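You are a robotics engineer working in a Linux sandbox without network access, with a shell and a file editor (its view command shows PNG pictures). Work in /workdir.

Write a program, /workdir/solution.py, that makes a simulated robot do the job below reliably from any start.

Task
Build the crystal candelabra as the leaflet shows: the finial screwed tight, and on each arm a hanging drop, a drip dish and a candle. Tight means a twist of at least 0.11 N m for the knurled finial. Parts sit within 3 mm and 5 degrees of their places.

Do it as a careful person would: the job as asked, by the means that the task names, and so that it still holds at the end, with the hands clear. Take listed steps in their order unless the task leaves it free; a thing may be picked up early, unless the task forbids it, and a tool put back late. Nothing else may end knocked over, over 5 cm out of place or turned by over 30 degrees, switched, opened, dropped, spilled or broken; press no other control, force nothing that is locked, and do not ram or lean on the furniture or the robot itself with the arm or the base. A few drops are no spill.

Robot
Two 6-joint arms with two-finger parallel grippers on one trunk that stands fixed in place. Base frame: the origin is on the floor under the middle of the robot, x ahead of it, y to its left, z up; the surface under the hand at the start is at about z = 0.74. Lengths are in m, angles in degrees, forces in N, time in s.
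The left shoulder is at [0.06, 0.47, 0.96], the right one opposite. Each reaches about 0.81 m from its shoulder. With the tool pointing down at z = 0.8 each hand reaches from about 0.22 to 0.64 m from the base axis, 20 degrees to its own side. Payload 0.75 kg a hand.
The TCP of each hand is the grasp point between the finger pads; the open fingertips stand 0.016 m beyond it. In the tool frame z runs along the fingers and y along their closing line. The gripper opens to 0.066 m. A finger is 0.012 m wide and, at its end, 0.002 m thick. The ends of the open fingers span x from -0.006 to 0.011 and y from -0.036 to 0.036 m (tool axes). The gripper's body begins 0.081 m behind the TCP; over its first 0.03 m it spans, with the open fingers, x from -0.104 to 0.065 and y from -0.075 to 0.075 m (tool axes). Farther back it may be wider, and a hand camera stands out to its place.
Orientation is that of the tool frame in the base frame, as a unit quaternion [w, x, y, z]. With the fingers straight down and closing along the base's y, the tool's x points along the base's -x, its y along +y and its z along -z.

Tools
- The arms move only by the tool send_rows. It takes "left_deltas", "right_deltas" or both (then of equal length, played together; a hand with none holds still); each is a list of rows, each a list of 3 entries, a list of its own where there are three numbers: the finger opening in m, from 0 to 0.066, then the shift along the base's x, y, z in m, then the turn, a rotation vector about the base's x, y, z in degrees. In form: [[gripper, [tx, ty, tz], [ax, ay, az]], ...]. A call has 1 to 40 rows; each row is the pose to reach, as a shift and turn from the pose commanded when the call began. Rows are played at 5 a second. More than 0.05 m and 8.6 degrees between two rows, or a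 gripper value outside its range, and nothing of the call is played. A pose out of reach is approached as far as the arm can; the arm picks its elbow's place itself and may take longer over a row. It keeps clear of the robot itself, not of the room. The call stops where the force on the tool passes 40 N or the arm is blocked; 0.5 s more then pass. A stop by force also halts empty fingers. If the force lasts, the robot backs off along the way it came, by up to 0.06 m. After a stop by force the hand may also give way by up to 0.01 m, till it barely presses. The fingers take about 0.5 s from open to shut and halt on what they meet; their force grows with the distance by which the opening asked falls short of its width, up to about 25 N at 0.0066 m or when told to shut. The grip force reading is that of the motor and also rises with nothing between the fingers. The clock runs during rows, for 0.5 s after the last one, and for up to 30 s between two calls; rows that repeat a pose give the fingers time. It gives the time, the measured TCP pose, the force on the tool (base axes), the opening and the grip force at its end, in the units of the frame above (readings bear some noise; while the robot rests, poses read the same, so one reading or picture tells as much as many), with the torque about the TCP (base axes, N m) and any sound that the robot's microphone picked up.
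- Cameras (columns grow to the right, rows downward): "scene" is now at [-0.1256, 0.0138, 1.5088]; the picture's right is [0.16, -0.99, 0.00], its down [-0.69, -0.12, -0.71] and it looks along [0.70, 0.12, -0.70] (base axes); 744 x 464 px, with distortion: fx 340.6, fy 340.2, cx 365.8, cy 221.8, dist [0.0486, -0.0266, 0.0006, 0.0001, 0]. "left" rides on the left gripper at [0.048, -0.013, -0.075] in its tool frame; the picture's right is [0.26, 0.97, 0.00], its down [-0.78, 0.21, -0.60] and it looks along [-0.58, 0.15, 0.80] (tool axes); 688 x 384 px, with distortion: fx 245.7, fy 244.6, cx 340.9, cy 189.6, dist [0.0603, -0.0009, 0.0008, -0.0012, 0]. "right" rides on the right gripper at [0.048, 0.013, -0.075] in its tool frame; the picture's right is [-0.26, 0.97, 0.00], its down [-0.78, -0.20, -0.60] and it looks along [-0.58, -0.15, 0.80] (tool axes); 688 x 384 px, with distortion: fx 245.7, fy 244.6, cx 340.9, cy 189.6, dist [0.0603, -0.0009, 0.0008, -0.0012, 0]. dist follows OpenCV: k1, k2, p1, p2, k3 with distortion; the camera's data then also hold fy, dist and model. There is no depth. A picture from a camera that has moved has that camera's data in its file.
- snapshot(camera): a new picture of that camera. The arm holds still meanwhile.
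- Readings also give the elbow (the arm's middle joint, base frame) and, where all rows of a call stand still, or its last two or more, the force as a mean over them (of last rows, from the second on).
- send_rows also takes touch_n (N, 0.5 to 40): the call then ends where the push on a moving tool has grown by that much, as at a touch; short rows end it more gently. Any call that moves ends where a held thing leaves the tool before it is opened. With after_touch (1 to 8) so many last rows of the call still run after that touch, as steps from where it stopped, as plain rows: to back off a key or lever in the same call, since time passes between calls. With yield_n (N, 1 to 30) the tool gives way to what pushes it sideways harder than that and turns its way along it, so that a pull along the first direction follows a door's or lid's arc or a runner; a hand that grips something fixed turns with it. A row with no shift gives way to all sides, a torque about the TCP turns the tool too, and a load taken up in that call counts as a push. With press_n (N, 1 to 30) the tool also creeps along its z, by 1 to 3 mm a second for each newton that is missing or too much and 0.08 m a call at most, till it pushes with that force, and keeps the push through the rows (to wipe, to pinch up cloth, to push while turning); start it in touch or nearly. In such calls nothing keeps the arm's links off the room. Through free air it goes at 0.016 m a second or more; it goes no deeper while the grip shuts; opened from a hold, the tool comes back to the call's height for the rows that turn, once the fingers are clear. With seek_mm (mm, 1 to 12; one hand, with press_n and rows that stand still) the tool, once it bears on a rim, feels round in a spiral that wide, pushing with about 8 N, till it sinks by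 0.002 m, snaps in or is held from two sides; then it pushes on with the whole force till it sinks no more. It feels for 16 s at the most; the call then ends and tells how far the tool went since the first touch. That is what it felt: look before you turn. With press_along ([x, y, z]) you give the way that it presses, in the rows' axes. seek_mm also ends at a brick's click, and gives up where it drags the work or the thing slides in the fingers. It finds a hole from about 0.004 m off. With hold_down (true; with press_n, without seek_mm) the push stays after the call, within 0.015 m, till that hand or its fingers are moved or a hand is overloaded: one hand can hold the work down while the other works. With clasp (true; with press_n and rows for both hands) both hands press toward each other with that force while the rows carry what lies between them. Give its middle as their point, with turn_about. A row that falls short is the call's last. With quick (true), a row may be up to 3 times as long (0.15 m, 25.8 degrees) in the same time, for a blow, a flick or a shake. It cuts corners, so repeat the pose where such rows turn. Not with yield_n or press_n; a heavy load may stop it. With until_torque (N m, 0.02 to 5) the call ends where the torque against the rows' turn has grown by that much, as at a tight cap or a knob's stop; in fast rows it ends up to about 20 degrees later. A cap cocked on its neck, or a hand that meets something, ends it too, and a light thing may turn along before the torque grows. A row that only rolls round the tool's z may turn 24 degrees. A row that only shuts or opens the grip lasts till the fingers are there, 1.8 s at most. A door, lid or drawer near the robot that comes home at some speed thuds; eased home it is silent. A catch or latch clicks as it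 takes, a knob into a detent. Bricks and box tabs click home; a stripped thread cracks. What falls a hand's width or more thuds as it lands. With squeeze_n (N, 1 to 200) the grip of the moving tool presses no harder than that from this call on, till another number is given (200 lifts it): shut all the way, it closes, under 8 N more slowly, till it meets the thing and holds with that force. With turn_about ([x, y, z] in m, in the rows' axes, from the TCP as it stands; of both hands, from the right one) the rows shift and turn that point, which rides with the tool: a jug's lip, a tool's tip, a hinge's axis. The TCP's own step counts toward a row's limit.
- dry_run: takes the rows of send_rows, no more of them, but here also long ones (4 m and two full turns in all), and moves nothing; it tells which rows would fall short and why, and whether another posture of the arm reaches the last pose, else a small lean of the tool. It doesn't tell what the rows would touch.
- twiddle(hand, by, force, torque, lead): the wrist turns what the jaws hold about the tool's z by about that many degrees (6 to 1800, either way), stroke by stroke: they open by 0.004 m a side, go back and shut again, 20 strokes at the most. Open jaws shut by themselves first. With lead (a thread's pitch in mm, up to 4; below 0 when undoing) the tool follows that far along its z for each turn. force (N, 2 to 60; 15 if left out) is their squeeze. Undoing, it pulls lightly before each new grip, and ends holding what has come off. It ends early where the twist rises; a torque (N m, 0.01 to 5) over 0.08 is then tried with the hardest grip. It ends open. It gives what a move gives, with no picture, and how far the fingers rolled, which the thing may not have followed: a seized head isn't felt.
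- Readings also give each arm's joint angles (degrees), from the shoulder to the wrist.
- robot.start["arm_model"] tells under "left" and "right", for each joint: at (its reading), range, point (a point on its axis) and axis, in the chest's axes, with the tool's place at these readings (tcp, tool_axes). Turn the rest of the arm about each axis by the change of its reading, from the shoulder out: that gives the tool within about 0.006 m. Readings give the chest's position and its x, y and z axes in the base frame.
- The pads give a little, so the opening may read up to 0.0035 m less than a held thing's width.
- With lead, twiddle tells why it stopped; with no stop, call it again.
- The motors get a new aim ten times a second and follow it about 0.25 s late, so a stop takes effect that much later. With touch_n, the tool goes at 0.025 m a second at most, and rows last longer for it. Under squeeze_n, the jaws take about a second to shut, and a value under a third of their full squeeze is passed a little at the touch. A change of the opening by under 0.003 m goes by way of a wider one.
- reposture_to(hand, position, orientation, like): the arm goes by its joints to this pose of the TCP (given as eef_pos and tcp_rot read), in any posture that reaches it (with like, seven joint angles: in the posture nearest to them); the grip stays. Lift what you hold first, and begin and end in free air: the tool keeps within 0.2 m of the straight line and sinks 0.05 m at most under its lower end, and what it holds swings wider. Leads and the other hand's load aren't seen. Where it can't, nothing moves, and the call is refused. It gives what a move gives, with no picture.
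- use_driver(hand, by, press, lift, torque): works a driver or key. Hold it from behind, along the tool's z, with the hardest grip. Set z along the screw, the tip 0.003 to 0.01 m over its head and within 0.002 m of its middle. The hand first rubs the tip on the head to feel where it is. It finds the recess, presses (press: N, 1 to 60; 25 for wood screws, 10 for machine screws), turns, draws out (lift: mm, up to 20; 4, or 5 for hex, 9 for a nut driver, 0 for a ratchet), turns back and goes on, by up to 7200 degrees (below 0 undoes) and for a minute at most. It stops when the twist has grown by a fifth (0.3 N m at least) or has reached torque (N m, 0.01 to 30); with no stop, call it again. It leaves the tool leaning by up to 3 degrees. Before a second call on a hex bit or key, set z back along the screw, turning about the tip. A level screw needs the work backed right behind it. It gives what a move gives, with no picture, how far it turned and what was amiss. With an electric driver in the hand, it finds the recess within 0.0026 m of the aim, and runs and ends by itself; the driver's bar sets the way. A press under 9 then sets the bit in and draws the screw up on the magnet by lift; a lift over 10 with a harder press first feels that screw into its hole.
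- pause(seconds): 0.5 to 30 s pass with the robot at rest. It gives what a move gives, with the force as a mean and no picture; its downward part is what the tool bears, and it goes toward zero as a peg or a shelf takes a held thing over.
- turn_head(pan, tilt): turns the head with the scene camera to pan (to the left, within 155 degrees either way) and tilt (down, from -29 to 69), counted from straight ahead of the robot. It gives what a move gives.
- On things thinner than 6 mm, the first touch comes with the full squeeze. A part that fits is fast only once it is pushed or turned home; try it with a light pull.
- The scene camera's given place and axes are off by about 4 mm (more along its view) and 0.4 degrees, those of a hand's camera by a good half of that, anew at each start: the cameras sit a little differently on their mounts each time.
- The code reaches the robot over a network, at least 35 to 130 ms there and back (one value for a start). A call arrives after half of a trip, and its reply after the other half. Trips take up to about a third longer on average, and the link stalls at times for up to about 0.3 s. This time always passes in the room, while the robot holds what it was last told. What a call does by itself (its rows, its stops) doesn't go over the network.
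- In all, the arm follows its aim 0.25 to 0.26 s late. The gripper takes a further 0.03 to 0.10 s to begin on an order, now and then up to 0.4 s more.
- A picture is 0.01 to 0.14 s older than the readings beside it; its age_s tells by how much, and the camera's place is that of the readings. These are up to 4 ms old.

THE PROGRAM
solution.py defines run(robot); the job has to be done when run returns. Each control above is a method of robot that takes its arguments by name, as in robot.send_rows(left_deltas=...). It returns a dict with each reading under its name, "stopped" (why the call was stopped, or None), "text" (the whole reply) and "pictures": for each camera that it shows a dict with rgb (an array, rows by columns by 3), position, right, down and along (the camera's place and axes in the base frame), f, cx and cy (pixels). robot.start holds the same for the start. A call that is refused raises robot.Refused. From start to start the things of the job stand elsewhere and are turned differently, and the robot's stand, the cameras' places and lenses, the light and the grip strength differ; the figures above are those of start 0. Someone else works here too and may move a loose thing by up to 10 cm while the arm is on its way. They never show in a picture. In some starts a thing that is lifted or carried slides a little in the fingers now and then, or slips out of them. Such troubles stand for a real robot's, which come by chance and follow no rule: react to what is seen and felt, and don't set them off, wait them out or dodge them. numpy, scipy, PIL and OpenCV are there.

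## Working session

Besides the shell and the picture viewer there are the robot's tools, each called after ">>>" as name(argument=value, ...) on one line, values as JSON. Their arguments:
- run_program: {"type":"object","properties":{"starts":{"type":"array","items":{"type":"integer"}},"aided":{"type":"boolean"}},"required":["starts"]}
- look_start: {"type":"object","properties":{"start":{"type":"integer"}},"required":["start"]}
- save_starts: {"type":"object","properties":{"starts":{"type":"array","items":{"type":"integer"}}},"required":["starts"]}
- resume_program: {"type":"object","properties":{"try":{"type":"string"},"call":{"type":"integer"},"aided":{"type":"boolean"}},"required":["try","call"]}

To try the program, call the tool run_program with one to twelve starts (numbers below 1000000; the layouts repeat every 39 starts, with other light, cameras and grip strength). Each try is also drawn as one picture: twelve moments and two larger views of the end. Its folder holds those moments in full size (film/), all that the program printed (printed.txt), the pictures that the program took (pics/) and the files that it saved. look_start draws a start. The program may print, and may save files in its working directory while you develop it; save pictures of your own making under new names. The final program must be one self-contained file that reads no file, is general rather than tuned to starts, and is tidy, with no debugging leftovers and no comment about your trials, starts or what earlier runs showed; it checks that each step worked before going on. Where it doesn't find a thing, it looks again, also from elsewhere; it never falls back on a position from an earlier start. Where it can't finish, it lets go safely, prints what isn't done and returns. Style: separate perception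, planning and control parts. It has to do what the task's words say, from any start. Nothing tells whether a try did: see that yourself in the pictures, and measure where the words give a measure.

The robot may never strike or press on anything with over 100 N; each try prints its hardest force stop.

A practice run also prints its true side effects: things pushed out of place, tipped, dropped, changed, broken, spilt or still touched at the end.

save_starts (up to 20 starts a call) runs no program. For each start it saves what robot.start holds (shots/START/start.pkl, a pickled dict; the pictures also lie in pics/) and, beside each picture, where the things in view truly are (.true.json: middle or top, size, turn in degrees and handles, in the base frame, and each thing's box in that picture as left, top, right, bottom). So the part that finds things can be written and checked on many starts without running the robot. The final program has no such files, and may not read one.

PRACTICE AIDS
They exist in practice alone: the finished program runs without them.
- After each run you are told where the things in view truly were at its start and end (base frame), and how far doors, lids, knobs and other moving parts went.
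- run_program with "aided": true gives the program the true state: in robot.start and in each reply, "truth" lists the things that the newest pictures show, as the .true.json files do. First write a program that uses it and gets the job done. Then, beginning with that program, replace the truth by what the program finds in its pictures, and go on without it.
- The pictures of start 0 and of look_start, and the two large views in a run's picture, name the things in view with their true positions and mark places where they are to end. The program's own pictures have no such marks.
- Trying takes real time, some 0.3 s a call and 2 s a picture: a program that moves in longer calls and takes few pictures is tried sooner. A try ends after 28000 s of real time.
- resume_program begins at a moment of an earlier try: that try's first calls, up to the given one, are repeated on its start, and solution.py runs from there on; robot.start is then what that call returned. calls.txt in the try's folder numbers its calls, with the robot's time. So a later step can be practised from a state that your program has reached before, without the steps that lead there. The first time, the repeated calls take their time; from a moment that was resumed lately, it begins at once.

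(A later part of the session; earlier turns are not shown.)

```bash
cd /workdir; cat src/50_planning.py
```

```text
# ======================================================================================================================
# Planning
# ======================================================================================================================

STANDOFF = 0.06  # how far behind a grasp the hand waits and looks
LIFT = 0.05
HANDOVER_COST, RELAY_COST, CLEARING_COST = 2.5, 8, 5  # of changing grasp in the air or by way of the table; of moving a part aside
DRAG = 25  # N, about what it takes to slide the stand


def backed(tools, distance, way=Z):
    """Tool frames drawn back against a way that is given in their own axes."""
    return shifted(tools, -distance * tools[..., :3, :3] @ way)


def gripping(kind, frame, grasps):
    """The tool frames of each grasp at each spin of a part at this frame."""
    return frame @ kind.spins @ np.array([grasp.frame for grasp in grasps])[:, None]


def slants(count):
    """Small departures from a grasp, as frames in the tool's own, which the shutting fingers make up for."""
    steps = np.random.default_rng(0).uniform(-1, 1, (count, 6)) * [0.002, 0.001, 0.002, 0.16, 0.14, 0.16]
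    return np.array([shifted(turned_about(np.eye(4), rotation(step[3:]), PAD), step[:3]) for step in steps])


def shortfall(value, wanted):
    """Nothing where the value is as wanted, and up to 1 as it falls to zero."""
    return np.clip(1 - value / wanted, 0, 1)


def min_cost(options):
    return min([choice.cost for choice, _ in options], default=np.inf)


@dataclass
class Choice:
    cost: float
    limb: Limb
    grasp: Grasp
    tool: np.ndarray  # where the tool is when it grips or lets go
    seat: object = None
    way: np.ndarray = field(default_factory=lambda: Z)  # in which the hand comes in, in its own axes

    @property
    def standoff(self):
        return backed(self.tool, STANDOFF, self.way)


@dataclass(eq=False)
class Seat:
    """A place for a part on the stand or on an arm."""
    kind: Kind
    base: Body
    local: np.ndarray
    part: Body = None  # what was put there
    done: bool = False  # whether it has been seen to sit right
    mendings: int = 0
    penalty: float = 0.0

    @property
    def frame(self):
        return self.base.frame @ self.local

    @property
    def rest(self):
        """Where the part lies on the base once it is let go."""
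        return self.local @ DROOP if self.kind is ARM else self.local

    @property
    def misfit(self):
        """How far the part's leading end is from its place, and by how many degrees the part leans."""
        error = inverse(self.rest) @ self.part.local
        return apply(error, TIPS[self.kind]) - TIPS[self.kind], angle_between(error[:3, 2], Z)

    @property
    def filled(self):
        offset, lean = self.misfit
        return length(offset) < 0.004 and offset @ way_in(self.kind) > -0.0027 and lean < 6

    @property
    def empty(self):
        offset, lean = self.misfit
        return self.part.misses > 1 or length(offset) > length(WAYS_IN[self.kind][0]) + 0.006 or lean > 35


class Placing:
    """A held part on its way into a seat, as both are now believed to be."""

    def __init__(self, body, seat, tool):
        self.body, self.seat = body, seat
        turn = (inverse(seat.frame) @ tool @ body.local)[:3, :3]
        self.spin = pose(turn=aligning(turn[:, 2], Z) @ turn if body.kind.round else np.eye(3))

    def tool(self, offset):
        """The tool frame that puts the part at this offset from its seat."""
        return self.seat.frame @ pose(offset) @ self.spin @ inverse(self.body.local)

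    @property
    def tip(self):
        """The part's leading end in the tool frame."""
        return apply(self.body.local, TIPS[self.body.kind])

    @property
    def way(self):
        return self.seat.frame[:3, :3] @ way_in(self.body.kind)

    @property
    def offset(self):
        tip = TIPS[self.body.kind]
        return apply(inverse(self.seat.frame) @ self.body.frame, tip) - tip

    @property
    def beyond(self):
        return self.seat.frame[:3, :3] @ (self.offset - WAYS_IN[self.body.kind][0])

    @property
    def depth(self):
        """How far the leading end has gone into its opening."""
        return self.beyond @ self.way

    @property
    def aside(self):
        """How far it is off its way in; a drop's stem may pass the fork at any height."""
        return (self.beyond - self.depth * self.way) * (1, 1, 0.4 if self.body.kind is DROP else 1)


class Room:
    """Free space: off the table, the leaflet and the robot's mounts, and not far outside the area between robot and work."""
    CORNER, STEP, SHAPE = np.array([-0.3, -1.0]), 0.01, (130, 200)

    def __init__(self):
        self.area, self.inside, self.floor = np.zeros(self.SHAPE, np.uint8), None, TABLE
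        self.leaflet = pose(10 * X)

    def cover(self, points):
        points = np.r_[points, [shoulder(side) for side in SIDES]]
        cells = np.rint((points[:, :2] - self.CORNER) / self.STEP).astype(np.int32)
        cv2.fillConvexPoly(self.area, cv2.convexHull(cells[:, ::-1].copy()), 1)
        self.inside = self.STEP * (ndimage.distance_transform_edt(self.area) - ndimage.distance_transform_edt(1 - self.area))

    def distance(self, points):
        x, y, z = points.T
        cells = np.clip(np.rint((points[:, :2] - self.CORNER) / self.STEP).astype(int), 0, np.array(self.SHAPE) - 1)
        zone = self.inside[cells[:, 0], cells[:, 1]] + np.minimum(0.04 + 0.5 * (z - TABLE), 0.12)
        platform = np.maximum(x - PLATFORM_EDGE, z - PLATFORM_TOP)
        mounts = np.maximum(np.hypot(x - 0.06, np.abs(y) - 0.47) - 0.11, z - 1.0)
        behind, across, up = apply(inverse(self.leaflet), points).T
        leaflet = np.max([-behind, np.abs(across) - LEAFLET_HALF, up - LEAFLET_HEIGHT], axis=0) - 0.008
        return np.min([z - self.floor, zone, platform, mounts, leaflet], axis=0)


class Planner:
    """Chooses grasps and collision-free ways in the world as it is believed to be."""

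    def __init__(self, world, room):
        self.world, self.room, self.failures = world, room, []
        self.site, self.random = None, np.random.default_rng(0)  # the site is where the stand is to be

    def held_by(self, limb):
        return next((body for body in self.world.bodies if body.parent is limb), None)

    def loose(self, *kinds):
        return [body for body in self.world.all(*kinds) if body.parent is None]

    def solids(self, limb=None, skip=()):
        return [(body.kind, body.frame) for body in self.world.bodies if body not in skip and body.root is not limb]

    @staticmethod
    def gaps(centres, radii, solids, room=None):
        """For each set of spheres, the least gap to the solids and the room; wide gaps are not told exactly."""
        points, radii = centres.reshape(-1, 3), np.broadcast_to(radii, centres.shape[:-1]).ravel()
        gaps = np.full(len(points), 0.03) if room is None else room.distance(points) - radii
        low, high, squares = points.min(0), points.max(0), (points ** 2).sum(1)
        for kind, frame in solids:
            middle, reach = apply(frame, kind.mesh.middle), kind.mesh.radius + 0.03 + radii.max()
            if (middle > low - reach).all() and (middle < high + reach).all():
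                near = np.flatnonzero(squares - 2 * points @ middle + middle @ middle < reach ** 2)
                gaps[near] = np.minimum(gaps[near], kind.distance(apply(inverse(frame), points[near])) - radii[near])
        return gaps.reshape(centres.shape[:-1]).min(-1)

    def arm_gaps(self, limb, joints, opening, solids):
        """The arm's least gap to the room, the solids and its own forearm, for an array of postures."""
        centres, radii = limb.spheres(joints, opening)
        own = np.linalg.norm(centres[..., -7:-3, :] - centres[..., -11:-10, :], axis=-1).min(-1) - 0.066
        return np.minimum(self.gaps(centres, radii, solids, self.room), np.where(own > 0, 1, own))

    def travel_gaps(self, limb, joints, opening):
        """The least gap of the arm and its load to everything, the other arm included."""
        solids, held = self.solids(limb), self.held_by(limb)
        gaps = self.arm_gaps(limb, joints, opening, solids)
        centres, radii = limb.spheres(joints, opening)
        if held is not None:
            load = apply(limb.linkage(joints)[0] @ held.local, held.kind.shell)
            gaps = np.minimum(gaps, self.gaps(load, 0.002, solids, self.room))
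            centres, radii = np.concatenate([centres, load[:, ::3]], 1), np.r_[radii, np.full(load[:, ::3].shape[1], 0.008)]
        other = self.other(limb)
        return np.minimum(gaps, sphere_gaps(centres, radii, *other.spheres(other.joints, other.opening)))

    def other(self, limb):
        return next(other for other in self.world.limbs.values() if other is not limb)

    def way_out(self, limb, joints, opening, random):
        """Postures that lead in small steps from a narrow place into the open."""
        trail, gap = [joints], self.travel_gaps(limb, joints[None], opening)[0]
        while gap < 0.028 and len(trail) < 14:
            tool = limb.linkage(trail[-1])[0]
            steps = np.c_[0.009 * unit(random.normal(size=(60, 3)) + 0.5 * Z), 0.02 * random.normal(size=(60, 3))]
            steps = np.r_[steps, [np.r_[0.009 * way, 0, 0, 0] for way in (Z, -tool[:3, 2])]]
            options, room = limb.joints_for(np.array([nudged(tool, step) for step in steps]))
            gaps = np.where(room > min(joint_room(joints), 0) - 1, self.travel_gaps(limb, options, opening), -1)
            best = np.argmax(np.minimum(gaps, 0.03) + 0.2 * steps[:, :3] @ unit(Z - tool[:3, 2]))
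            if gaps[best] < gap - 0.0015:
                break
            gap = gaps[best]
            trail.append(options[best])
        return np.array(trail)

    def posts(self, limb, goal, opening):
        """Free postures for a way to be strung from: start, goal, the ends of ways out of both, those ways, and detours."""
        start, random = limb.joints, self.random
        trails = [self.way_out(limb, end, opening, random) for end in (start, goal)]
        shares = np.r_[np.zeros(40), np.ones(40), random.uniform(size=60)][:, None]
        rise, fold = random.uniform(2, 36, len(shares)), random.uniform(-0.5, 1.5, len(shares))
        detours = np.c_[0 * rise, -rise, fold * rise, 0 * rise, (1 - fold) * rise, 0 * rise]
        detours += random.normal(size=detours.shape) * [0.25, 0, 0, 0.4, 0.5, 0.3] * rise[:, None]
        detours = np.clip(start + shares * (goal - start) + detours, JOINT_LOW + 2, JOINT_HIGH - 2)
        hubs = np.array([start, goal] + [trail[-1] for trail in trails])
        tools = limb.linkage(hubs)[0][:, None]
        ways = np.r_[[Z], turns_about(2, np.arange(0, 360, 60)) @ (0.9, 0, 0.45)]
        exits = [exit for far in (0.04, 0.11) for exit in (shifted(tools, far * ways), backed(tools, far))]
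        exits, room = limb.joints_for(np.concatenate(exits, 1).reshape(-1, 4, 4))
        others = np.r_[exits[room > 0], detours]
        return np.concatenate([hubs, *[trail[1:-1] for trail in trails], others[self.travel_gaps(limb, others, opening) > 0.012]])

    def route(self, limb, goal, opening):
        """Postures that lead to the goal with room to spare, or None. Near its ends a way may be as narrow as they are."""
        posts = self.posts(limb, goal, opening)
        gaps, ends = self.travel_gaps(limb, posts, opening), limb.spheres(posts[:2], opening)[0][:, [0, -11]]
        if gaps[1] < -0.003:
            return None
        lengths = np.linalg.norm((posts[:, None] - posts) * [9, 9, 6, 3, 3, 1.5], axis=-1) * MM + 0.04
        linked = lengths <= np.sort(lengths, axis=1)[:, :10].max(1, keepdims=True)
        linked[:4, :4] = linked[:4, gaps > 0.028] = True

        @cache
        def clearance(a, b):
            joints = np.linspace(posts[a], posts[b], 2 + int(lengths[a, b] / 0.012))
            gone = np.linalg.norm(limb.spheres(joints, opening)[0][:, None, [0, -11]] - ends, axis=-1).max(-1)
            return self.travel_gaps(limb, joints, opening), gone

        def clear(a, b, margin, growth):
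            found, gone = clearance(min(a, b), max(a, b))
            return (found >= np.minimum((np.minimum(gaps - 0.002, 0.6 * gaps)[:2] + growth * gone).min(1), margin)).all()

        for margin, growth in ((0.025, 0.15), (0.015, 0.08), (0.009, 0.03)):
            graph = lengths * (linked | linked.T)
            while True:
                before = dijkstra(graph, indices=1, return_predecessors=True)[1]
                if before[0] < 0:
                    break
                path = [0]
                while path[-1] != 1:
                    path.append(before[path[-1]])
                blocked = [(a, b) for a, b in zip(path, path[1:]) if not clear(a, b, margin, growth)]
                if not blocked:
                    return posts[path[1:]]
                for a, b in blocked:
                    graph[a, b] = graph[b, a] = 0
        return None

    def rate(self, limb, grasps, stages, solids):
        """The cost of each grasp at each of its tool frames; these are the first of the stages that the hand must pass."""
        tools = stages[0]
        joints, room = limb.joints_for(np.array(stages))
        swing = np.abs(joints - joints[0]).max((0, -1))
        room = np.where(swing < 45, room.min(0), -1)
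        gaps = np.full(room.shape, -1.0)
        openings = np.array([grasp.opening for grasp in grasps])[:, None]
        for opening in np.unique(openings):
            chosen = np.argwhere((room > 1) & (openings == opening))
            gaps[tuple(chosen.T)] = 1
            for stage in joints:
                if len(chosen):
                    which = tuple(chosen.T)
                    gaps[which] = np.minimum(gaps[which], self.arm_gaps(limb, stage[which], opening, solids))
                    chosen = chosen[gaps[which] > 0.001]
        costs = (np.array([grasp.cost for grasp in grasps])[:, None] + 3 * shortfall(gaps, 0.012) ** 2
                 + 2 * shortfall(room, 14) ** 2 + swing / 40 + 0.4 * (1 + tools[..., 2, 2]) + 0.6 * np.maximum(tools[..., 2, 0], 0))
        return np.where(gaps > 0.001, costs, np.inf)

    @staticmethod
    def cheapest(limb, grasps, costs, tools, seat=None):
        """For each grasp, the best of its tool frames."""
        return [Choice(row.min(), limb, grasp, frames[row.argmin()], seat) for grasp, row, frames in zip(grasps, costs, tools)]

    def pickings(self, limb, body, solids):
        """For each grasp of the body's kind, the best way to take the body up with it."""
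        grasps = body.kind.grasps
        tools = gripping(body.kind, body.frame, grasps)
        stages = [tools, backed(tools, 0.025), backed(tools, STANDOFF), shifted(tools, LIFT * Z)]
        return self.cheapest(limb, grasps, self.rate(limb, grasps, stages, solids), tools)

    def tight_pickings(self, limb, body, solids):
        """The same for a narrow place: less wide open, a little askew, and coming in from behind or from above."""
< truncated lines 308-375 >
...RING_COST:
                skip.remove(body)
                best = without
        return skip

    def hindering(self, bodies):
        """The loose parts to be moved aside before one of these can be taken up."""
        return self.hindrances(lambda solids: min_cost(self.picks(bodies, solids)), bodies)

    def later_solids(self, kind):
        """The boards, and as much of the candelabra as will be there when this kind of part has its turn."""
        return ([(body.kind, body.frame) for body in self.world.all(ARM_BOARD, CANDLE_BOARD)]
                + [solid for solid in finished(self.site) if solid[0] not in PARTS[PARTS.index(kind) + (kind.count > 1):]])

    def overshadowed(self):
        """The loose parts that can be taken up now, and will be hard to get at under the candelabra."""
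        return [body for body in self.loose(*PARTS) if length((body.middle - self.site[:3, 3])[:2]) < 0.2
                and min_cost(self.picks([body], self.later_solids(body.kind))) > RELAY_COST
                and min_cost(self.picks([body], self.solids())) < RELAY_COST]

    def grudge(self, choice, body):
        """A cost for each earlier failure with much the same tool frame on this kind of part."""
        return sum(1.5 for kind, tool in self.failures if kind is body.kind and length(tool[:3, 3] - choice.tool[:3, 3]) < 0.02
                   and tool[:3, 2] @ choice.tool[:3, 2] > 0.95 and abs(tool[:3, 1] @ choice.tool[:3, 1]) > 0.9)

    def mendings(self, seat):
        """Ways to grip the part on a seat so as to work it in again, as (choice, part), the cheapest first."""
        kind, solids = seat.kind, [(body.kind, body.frame) for body in self.world.bodies if body is not seat.part]
        choices = [choice for limb in self.world.limbs.values()
                   for choice in self.placings(limb, kind, kind.grasps, [replace(seat, local=seat.part.local)], solids)]
        for choice in choices:
            choice.cost += self.grudge(choice, seat.part)
        return [(choice, seat.part) for choice in sorted(choices, key=lambda choice: choice.cost) if np.isfinite(choice.cost)]

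    def outlook(self, frame):
        """How hard the hardest seats would be to reach with the stand at this frame."""
        stand = Body(STAND, frame)
        solids = [(body.kind, body.frame) for body in self.world.all(ARM_BOARD, CANDLE_BOARD, CANDLE)]
        solids += [(STAND, frame), (COLUMN, frame @ SEATS[COLUMN])]
        if self.gaps(apply(frame @ np.array(SOCKETS), ARM.shell), 0, solids[:-2]).min() < 0.02:
            return np.inf

        def cost(kind, local):
            grasps = [SCREWING] if kind is FINIAL else kind.grasps
            return min(choice.cost for limb in self.world.limbs.values()
                       for choice in self.placings(limb, kind, grasps, [Seat(kind, stand, local)], solids))
        total = 3 * cost(FINIAL, SEATS[FINIAL])
        solids += [(ARM, frame @ socket) for socket in SOCKETS]
        return total + sum(cost(kind, socket @ SEATS[kind]) for kind in (DROP, DISH) for socket in SOCKETS)

    def in_the_way(self, stand, goal):
        """The loose parts that the stand would meet on its way to the goal."""
        track = np.linspace(stand.frame[:2, 3], goal[:2, 3], 12)
        return [body for body in self.loose(*PARTS)
                if np.linalg.norm(apply(body.frame, body.kind.shell)[:, None, :2] - track, axis=-1)[:, 1:].min() < FOOT + 0.006]

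    def stand_goal(self, stand):
        """Where the stand should be for all seats to be within easy reach."""
        here = self.outlook(stand.frame)
        if here < 9:
            return stand.frame
        boards = self.world.all(ARM_BOARD, CANDLE_BOARD)
        drops = apply(stand.frame @ np.array(SOCKETS) @ SEATS[DROP] @ pose(short_of(DROP, WAITING)), DROP.shell)
        front = max(FOOT + max(0.245, min(apply(board.frame, board.kind.mesh.vertices)[:, 0].min() for board in boards)),
                    PLATFORM_EDGE + 0.008 + stand.frame[0, 3] - drops[..., 0].min())
        shifts = np.array(list(itertools.product(np.arange(-0.27, 0.061, 0.01), np.arange(-0.15, 0.151, 0.015), [0])))
        places = stand.frame[:3, 3] + shifts
        tracks = stand.frame[:3, 3] + shifts[:, None] * np.linspace(0.25, 1, 7)[:, None]
        beside = np.min([np.linalg.norm(np.maximum(np.abs(apply(inverse(board.frame), tracks)[..., :2]) - BOARD_HALF, 0),
                                        axis=-1).min(1) for board in boards], axis=0) - FOOT
        reach = np.min([np.linalg.norm((places - shoulder(side))[:, :2], axis=1) for side in SIDES], axis=0)
        effort = 5 * np.linalg.norm(shifts, axis=1) + 3 * shortfall(beside, 0.025) + 20 * np.maximum(0.36 - places[:, 0], 0)
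        guess = effort + 80 * np.maximum(reach - 0.535, 0) + 25 * np.maximum(places[:, 0] - 0.36, 0)
        chosen = np.flatnonzero((beside > 0.008) & (places[:, 0] > front))
        options = [(here - 2.5, stand.frame)]
        for k in chosen[np.argsort(guess[chosen])][:40:4]:
            goal = shifted(stand.frame, shifts[k])
            options.append((self.outlook(goal) + effort[k] + 2 * len(self.in_the_way(stand, goal)), goal))
        return min(options, key=lambda option: option[0])[1]

    def stand_holds(self, stand, solids):
        """Ways to grip the stand's stem that last all the way to its site, as (choice, stand), the cheapest first."""
        shift, options = self.site[:3, 3] - stand.frame[:3, 3], []
        tools, solids = gripping(STAND, stand.frame, STAND.grasps), [solid for solid in solids if solid[0] is not STAND]
        stages = [tools, backed(tools, STANDOFF), shifted(tools, shift / 2), shifted(tools, shift + 0.03 * unit(shift)),
                  backed(shifted(tools, shift), STANDOFF)]
        for limb in self.world.limbs.values():
            for choice in self.cheapest(limb, STAND.grasps, self.rate(limb, STAND.grasps, stages, solids), tools):
                if np.isfinite(choice.cost):
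                    arm = limb.side, limb.joints_for(choice.tool)[0], PAD
                    lag = np.radians(strain(*arm, DRAG * unit(shift))) @ levers(*arm)
                    choice.cost += self.grudge(choice, stand) + (length(lag) / 0.04) ** 2
                    options.append((choice, stand))
        return sorted(options, key=lambda option: option[0].cost)

    def free_spots(self, body):
        """Level spots with room for the body, off the stand's way, and how crowded each is."""
        spots = np.array(list(itertools.product(np.arange(0.24, 0.66, 0.025), np.arange(-0.5, 0.51, 0.025), [0])))
        extent = 0.018 if body.kind in (CANDLE, COLUMN) else body.kind.mesh.radius
        patches = spots[:, None] + np.r_[[0 * X], turns_about(2, np.arange(0, 360, 30)) @ X * (extent + 0.006)]
        floors = self.world.floor(patches)
        spots[:, 2], patches[..., 2] = floors[:, 0], floors + 0.02
        track = np.linspace(self.world.all(STAND)[0].frame[:3, 3], self.site[:3, 3], 6)
        beside = np.linalg.norm((spots[:, None] - track)[..., :2], axis=-1).min(1) - extent
        free = ((np.ptp(floors, axis=1) == 0) & self.world.on_the_table(patches).all(1) & (beside > FOOT + 0.04)
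                & (self.gaps(patches, 0, self.solids(body.parent)) > 0.012))
        crowding = 3 * shortfall(beside, 0.22) + sum(
            3 * shortfall(np.linalg.norm((spots - other.middle)[:, :2], axis=1), 0.2) ** 2 for other in self.loose(*PARTS))
        return spots[free], crowding[free]

    def resting_places(self, limb, body, seats):
        """Tool frames that set the held body down where it is in nobody's way and is easy to take up again."""
        kind, (spots, crowding), (turns, doubts) = body.kind, self.free_spots(body), body.kind.steady_turns
        if not len(spots):
            return []
        feet = turns @ kind.mesh.middle * [1, 1, 0] + np.outer((kind.mesh.vertices @ turns[:, 2].T).min(0) - 0.001, Z)
        frames = pose(spots[:, None] - feet, turns)
        tools, solids = frames @ inverse(body.local), self.solids(limb)
        grasps = [Grasp(None, limb.opening, cost) for cost in crowding]
        stages = [tools, backed(tools, 0.025), backed(tools, 0.05), shifted(tools, LIFT * Z)]
        costs = (self.rate(limb, grasps, stages, solids) + doubts).ravel()
        order = np.argsort(costs)[:min(np.isfinite(costs).sum(), 1500)]
        options, worth = [], seats and self.worth(kind, seats, solids)
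        later = self.later_solids(kind) + [(other.kind, other.frame) for other in self.loose(*PARTS)]
        for index in order:
            frame = frames.reshape(-1, 4, 4)[index]
            points = apply(frame, kind.shell)
            if (all(length((frame - other)[:3, 3]) > 0.07 for _, other in options) and np.ptp(self.world.floor(points)) == 0
                    and self.gaps(points[None] + 0.012 * Z, 0, solids)[0] > 0.008):
                options.append((costs[index] + min(min_cost(self.picks([Body(kind, frame)], later, worth)), 30), frame))
                if len(options) == 8:
                    break
        return [frame @ inverse(body.local) for _, frame in sorted(options, key=lambda option: option[0])]

    def handover(self, giver, body, worth):
        """The cheapest way to pass the held body on: the taker's choice and the giver's tool frame, or None."""
        taker, kind, held = self.other(giver), body.kind, inverse(body.local)
        mine = hand_spheres(giver.opening + 0.01)
        mine = np.concatenate([np.c_[apply(backed(held, back), mine[:, :3]), mine[:, 3]] for back in (0, 0.03)])
        options = []
        for index in np.argsort(worth)[:min(120, np.isfinite(worth).sum())]:
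            grasp = kind.grasps[index]
            tools, yours = kind.spins @ grasp.frame, hand_spheres(grasp.opening)
            gaps = np.min([sphere_gaps(apply(backed(tools, back), yours[:, :3]), yours[:, 3], mine[:, :3], mine[:, 3])
                           for back in (0, 0.03)], axis=0)
            costs = worth[index] + 3 * shortfall(gaps, 0.014) ** 2 + 0.5 * (1 + tools[:, :3, 2] @ held[:3, 2])
            options += [(costs[k], index, tools[k]) for k in np.argsort(costs)[:3] if gaps[k] > 0.003]
        best = None
        for cost, index, tool in sorted(options, key=lambda option: option[0])[:40]:
            if best is not None and cost + 0.5 > best[0].cost:
                break
            extra, frame = self.meeting(giver, body, tool, kind.grasps[index])
            if np.isfinite(extra) and (best is None or cost + extra < best[0].cost):
                best = Choice(cost + extra, taker, kind.grasps[index], frame @ tool), frame @ held
        return best

    def meeting(self, giver, body, tool, grasp):
        """Where a part is best held out for the other hand, whose tool is given in the part's frame."""
        taker, held = self.other(giver), inverse(body.local)
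        across = unit(held[:3, 2] - tool[:3, 2])
        toward = unit(shoulder(taker.side) - shoulder(giver.side))
        turns = (turns_about(2, np.array([-20, 0, 20]))[:, None, None] @ turns_about(0, np.array([-25, 0, 25]))[:, None]
                 @ turns_about(1, np.arange(0, 360, 30)) @ aligning(across, toward)).reshape(-1, 3, 3)
        spots = np.array(list(itertools.product((0.36, 0.45), (-0.2, -0.1, 0, 0.1, 0.2), (0.93, 1.02, 1.12))))
        frames = pose(spots[:, None] - turns @ body.kind.mesh.middle, turns).reshape(-1, 4, 4)
        hands = [(giver, held, giver.opening + 0.016), (taker, tool, grasp.opening)]
        solved = [limb.joints_for(np.array([frames @ local, backed(frames @ local, STANDOFF)])) for limb, local, _ in hands]
        room = np.min([np.where(np.abs(joints[1] - joints[0]).max(1) < 35, room.min(0), -1) for joints, room in solved], axis=0)
        costs = 2 * shortfall(room, 20) ** 2 + 2 * (frames[:, 2, 3] - 0.9)
        costs += np.abs(solved[0][0][0] - giver.joints).max(1) / 400
        chosen = np.argsort(np.where(room > 3, costs, np.inf))[:min(150, (room > 3).sum())]
        if not len(chosen):
            return np.inf, None
        solids = self.solids(giver)
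        gaps = np.min([self.arm_gaps(limb, joints[:, chosen], opening, solids).min(0)
                       for (limb, _, opening), (joints, _) in zip(hands, solved)]
                      + [self.gaps(apply(frames[chosen], body.kind.shell), 0, solids, self.room)], axis=0)
        costs = np.where(gaps > 0.02, costs[chosen], np.inf)
        return costs.min(), frames[chosen[costs.argmin()]]

    def screwings(self, finial):
        """For each hand that can, a way to grip the finial from above with the wrist in its middle; the best first."""
        options, tools = [], gripping(FINIAL, finial.frame, [SCREWING])
        for limb in self.world.limbs.values():
            costs = self.rate(limb, [SCREWING], [tools, backed(tools, 0.05)], self.solids(skip=[finial]))
            options += self.cheapest(limb, [SCREWING], costs + np.abs(limb.joints_for(tools)[0][..., 5]) / 100, tools)
        return sorted([choice for choice in options if np.isfinite(choice.cost)], key=lambda choice: choice.cost)

    def roll_range(self, limb, skip):
        """How far the wrist can roll either way, from its middle, without the hand meeting anything."""
        rolls = np.arange(10, 131, 10)
        joints = np.tile(limb.joints, (2, len(rolls), 1))
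        joints[..., 5] = [rolls, -rolls]
        free = (self.arm_gaps(limb, joints, 0.045, self.solids(skip=skip)) > 0.008).all(0)
        return max(10 * np.cumprod(free).sum() - 10, 40)

    def viewpoint(self, limb, point, distance, avoid=()):
        """A free posture from which the hand's camera sees the point well, from a new direction; or None."""
        mount = self.world.cameras[limb.side].local
        leans, turns, rolls = np.meshgrid([10, 25, 40, 55], np.arange(0, 360, 20), np.arange(0, 360, 45))
        turn = turns_about(2, turns.ravel()) @ turns_about(1, 180 - leans.ravel()) @ turns_about(2, rolls.ravel())
        sight = unit(mount[:3, 2] - 0.35 * mount[:3, 1])  # the picture's upper half is free of the fingers
        tools = pose(point - turn @ (mount[:3, 3] + distance * sight), turn)
        joints, room = limb.joints_for(tools)
        sights = turn @ sight
        costs = shortfall(room, 15) + np.abs((joints - limb.joints) * [1, 1, 1, 0.5, 0.5, 0.3]).max(1) / 100
        costs += 3 * np.maximum(sights[:, 2] + 0.8, 0) + sum(4 * ramp(sights @ other, 0.75, 1) for other in avoid)
        chosen = np.argsort(np.where(room > 3, costs, np.inf))[:min(80, (room > 3).sum())]
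        if not len(chosen):
            return None
        eyes = apply(tools[chosen], mount[None, :3, 3])
        lines = point + (eyes - point) * np.linspace(0.3, 0.9, 12)[:, None]
        costs = costs[chosen] + 2 * shortfall(self.gaps(lines, 0, self.solids(limb)), 0.015)
        costs = np.where(self.travel_gaps(limb, joints[chosen], WIDE_OPEN) > 0.025, costs, np.inf)
        return joints[chosen[costs.argmin()]] if np.isfinite(costs.min()) else None
```

```bash
cd /workdir; cat src/60_control.py
```

```text
# ======================================================================================================================
# Control
# ======================================================================================================================


class Setback(Exception):
    """A step did not work out; the job looks again and tries anew."""


def tool_reading(reply, side):
    return pose(reply[f"{side}_eef_pos"], Rotation.from_quat(np.roll(reply[f"{side}_tcp_rot"], -1)).as_matrix())


def posture_reading(reply, side):
    return joints_for(side, tool_reading(reply, side))[0], reply[f"{side}_opening"]


class Friction:
    """Where each joint comes to rest: off its command by a bias, and short of it by a dead band. Learns as it goes."""

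    def __init__(self, side):
        self.side, self.learnt = side, np.zeros((6, 2))
        self.covariance = np.tile(np.diag([0.15, 0.06]) ** 2, (6, 1, 1))

    def values(self, joints):
        tool = forward(self.side, joints)
        reach = length((tool[:3, 3] - HAND / 2 * tool[:3, 2] - shoulder(self.side))[:2])
        bands = np.array([0.17, 0.4 + 1.6 * reach, 0.45, 0.18, 0.27, 0.18])
        return np.array([0, 2.7 * reach, 0.4, 0, 0, 0]) + self.learnt[:, 0], bands * (1 + np.clip(self.learnt[:, 1], -0.4, 0.4))

    def lead(self, joints, directions=0):
        """How far beyond its goal the command must lie for joints that move in these directions."""
        biases, bands = self.values(joints)
        return directions * bands - biases

    def learn(self, joints, directions, leads, travel):
        surprises, bands = leads - self.lead(joints, directions), self.values(joints)[1]
        for joint, band in enumerate(bands):
            self.covariance[joint] += np.diag([0.2 * band, 0.05]) ** 2 * (0.02 + min(travel / 30, 2))
            if directions[joint] and abs(surprises[joint]) < 0.5 + band:
                row = np.array([-1, directions[joint] * band])
                gain = self.covariance[joint] @ row / (row @ self.covariance[joint] @ row + 0.07 ** 2)
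                self.learnt[joint] += gain * surprises[joint]
                self.covariance[joint] -= np.outer(gain, row @ self.covariance[joint])


class Hand:
    """Moves one arm along joint paths and to precise frames, and works its gripper."""

    def __init__(self, rig, side):
        self.rig, self.side, self.limb = rig, side, rig.world.limbs[side]
        self.command, self.opening, self.friction = self.limb.joints, WIDE_OPEN, Friction(side)
        self.grasp, self.width = None, 0.0  # how the fingers last shut on something, and their opening then
        self.troubles = 0  # setbacks with what they hold
        start = rig.robot.start
        rig.world.mount_camera(side, inverse(tool_reading(start, side)) @ given_frame(start["pictures"][side]))

    def play(self, commands, **options):
        """Sends joint commands as rows; returns why the robot stopped, or None."""
        frames, reason = list(forward(self.side, np.array(commands))), None
        while frames and reason is None:
            origin, rows = forward(self.side, self.command), []
            while frames and len(rows) < 40 and (not rows or length(rows[-1][2]) < 140):
                step = difference(frames.pop(0), origin)
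                rows.append([float(self.opening), step[:3].tolist(), np.degrees(step[3:]).tolist()])
            reply = self.rig.call("send_rows", **{f"{self.side}_deltas": rows}, **options)
            self.command, reason = commands[-len(frames) - 1], reply["stopped"]
            if reason is not None or "commanded pose is now" in reply["text"]:
                self.jump(self.limb.joints + self.friction.lead(self.limb.joints))
        return reason

    def jump(self, joints):
        """Goes through free air by an absolute command, after which the command is known for sure."""
        tool, self.command = forward(self.side, joints), self.limb.joints
        self.rig.call("reposture_to", hand=self.side, position=tool[:3, 3].tolist(), like=np.insert(joints, 2, 0).tolist(),
                      orientation=np.roll(Rotation.from_matrix(tool[:3, :3]).as_quat(), 1).tolist())
        self.command = joints

    def follow(self, path, pace=0.035, free=True):
        """Leads the joints through the postures, at most pace metres a row, allowing for their friction."""
        start = last = self.limb.joints
        commands, directions, runs, lead = [self.command], np.zeros(6), np.zeros(6), self.friction.lead
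        for goal in path:
            way = np.where(np.abs(goal - last) > 0.01, np.sign(goal - last), directions)
            if (way != directions).any():
                commands += between(self.side, commands[-1], last + lead(last, 0.8 * way), 0.04)
            runs, directions = np.where(way == directions, runs, 0) + np.abs(goal - last), way
            commands += between(self.side, last + lead(last, way), goal + lead(goal, way), pace)
            last = goal
        reason = self.play(commands[1:] + commands[-1:] * 2 + [last + lead(last)])
        if reason is not None:
            raise Setback(f"the {self.side} arm stopped: {reason}")
        if free:
            moved = directions * (self.limb.joints - last) + runs > 0.05
            self.friction.learn(last, directions * moved, commands[-1] - self.limb.joints, np.abs(last - start).max())

    def slide(self, tool, pace=0.008, free=True):
        """Moves the true tool along a straight line to this frame."""
        start = self.limb.frame
        step = difference(tool, start)
        count = 1 + int(max(length(step[:3]) / 0.016, length(step[3:]) / 0.1))
        path, room = self.limb.joints_for(np.array([nudged(start, step * k / count) for k in range(1, count + 1)]))
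        if room.min() < -3.5 or np.abs(np.diff(np.r_[[self.limb.joints], path], axis=0)).max() > 30:
            raise Setback(f"the {self.side} arm cannot reach along the line")
        self.follow(path, pace, free)

    def miss(self, tool, point=PAD):
        """How far a point of the tool is from where it would be with the tool at that frame."""
        return apply(self.limb.frame, point) - apply(tool, point)

    def settle(self, tool, tolerance, point=PAD, loose=np.zeros(3)):
        """Brings a point of the tool to its place; errors along the loose direction count less."""
        for _ in range(2):
            error = self.miss(tool, point)
            if length(error - 0.7 * loose * (error @ loose)) < tolerance and length(difference(self.limb.frame, tool)[3:]) < 0.014:
                return
            self.slide(tool)

    def press(self, tools, point, forces):
        """Leads the tool through close-lying frames while a point of its load pushes with a force at each."""
        tools = [turned_about(tool, rotation(np.cross(tool[:3, :3] @ (point - PAD), force) / PAD_STIFFNESS), apply(tool, PAD))
                 for tool, force in zip(tools, forces)]
        path, room = self.limb.joints_for(np.array(tools))
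        if room.min() < -3.5 or np.abs(np.diff(np.r_[[self.limb.joints], path], axis=0)).max() > 30:
            raise Setback(f"the {self.side} arm cannot reach along the line")
        aims = path + [strain(self.side, joints, point, force) for joints, force in zip(path, forces)]
        ways = np.clip(np.gradient(np.r_[[self.limb.joints], aims], axis=0)[1:] / 0.04, -1, 1)
        commands = [aim + self.friction.lead(joints, way) for aim, joints, way in zip(aims, path, ways)]
        steps = zip([self.command] + commands, commands + commands[-1:])
        reason = self.play([row for start, goal in steps for row in between(self.side, start, goal, 0.02)])
        if reason is not None:
            raise Setback(f"the {self.side} arm stopped: {reason}")

    def haul(self, tool, force):
        """Draws a heavy thing toward this tool frame, with a force to spare for its friction; True if the arm stopped."""
        goal, room = self.limb.joints_for(tool)
        if room < -3.5:
            raise Setback(f"the {self.side} arm cannot pull any farther")
        aim = goal + strain(self.side, goal, PAD, force)
        command = aim + self.friction.lead(goal, np.clip((goal - self.limb.joints) / 0.3, -1, 1))
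        return self.play(between(self.side, self.command, command, 0.007)) is not None

    def roll(self, degrees, pace=8, **options):
        """Turns the wrist alone, clockwise as the hand sees it; returns why it stopped early, or None."""
        turns = np.linspace(0, degrees * handedness(self.side), int(abs(degrees) / pace) + 2)[1:]
        return self.play(list(self.command + np.outer(turns, np.eye(6)[5])), **options)

    def rest(self):
        """Takes the pull off the joints, so that nothing springs when the fingers open."""
        self.play(between(self.side, self.command, self.limb.joints + self.friction.lead(self.limb.joints), 0.02))

    def grip(self, opening, **options):
        self.opening = opening
        self.play([self.command] * 2, **options)


def between(side, start, goal, pace):
    """Postures from start to goal, so close that the tool moves at most pace metres and 6 degrees between two."""
    frames = forward(side, np.linspace(start, goal, 9))
    steps = np.array([difference(b, a) for a, b in zip(frames, frames[1:])])
    rows = 8 * max(np.linalg.norm(steps[:, :3], axis=1).max() / pace, np.linalg.norm(steps[:, 3:], axis=1).max() / 0.1,
                   np.abs(goal - start).max() / 80)
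    return list(np.linspace(start, goal, int(np.ceil(rows)) + 1)[1:]) or [goal]


class Rig:
    """The robot's calls, with every reading passed on to the world estimate."""

    def __init__(self, robot):
        self.robot = robot
        self.world = World({side: posture_reading(robot.start, side) for side in SIDES})
        self.hands = {side: Hand(self, side) for side in SIDES}

    def call(self, name, **arguments):
        try:
            reply = getattr(self.robot, name)(**arguments)
        except self.robot.Refused as refusal:
            raise Setback(f"the robot refused a move ({refusal})") from refusal
        self.world.set_postures({side: posture_reading(reply, side) for side in SIDES})
        return reply

    def picture(self, camera):
        data = self.robot.snapshot(camera=camera)["pictures"][camera]
        if camera not in self.world.cameras:
            self.world.mount_camera(camera, given_frame(data))
        return Picture(camera, data, self.world.postures())
```

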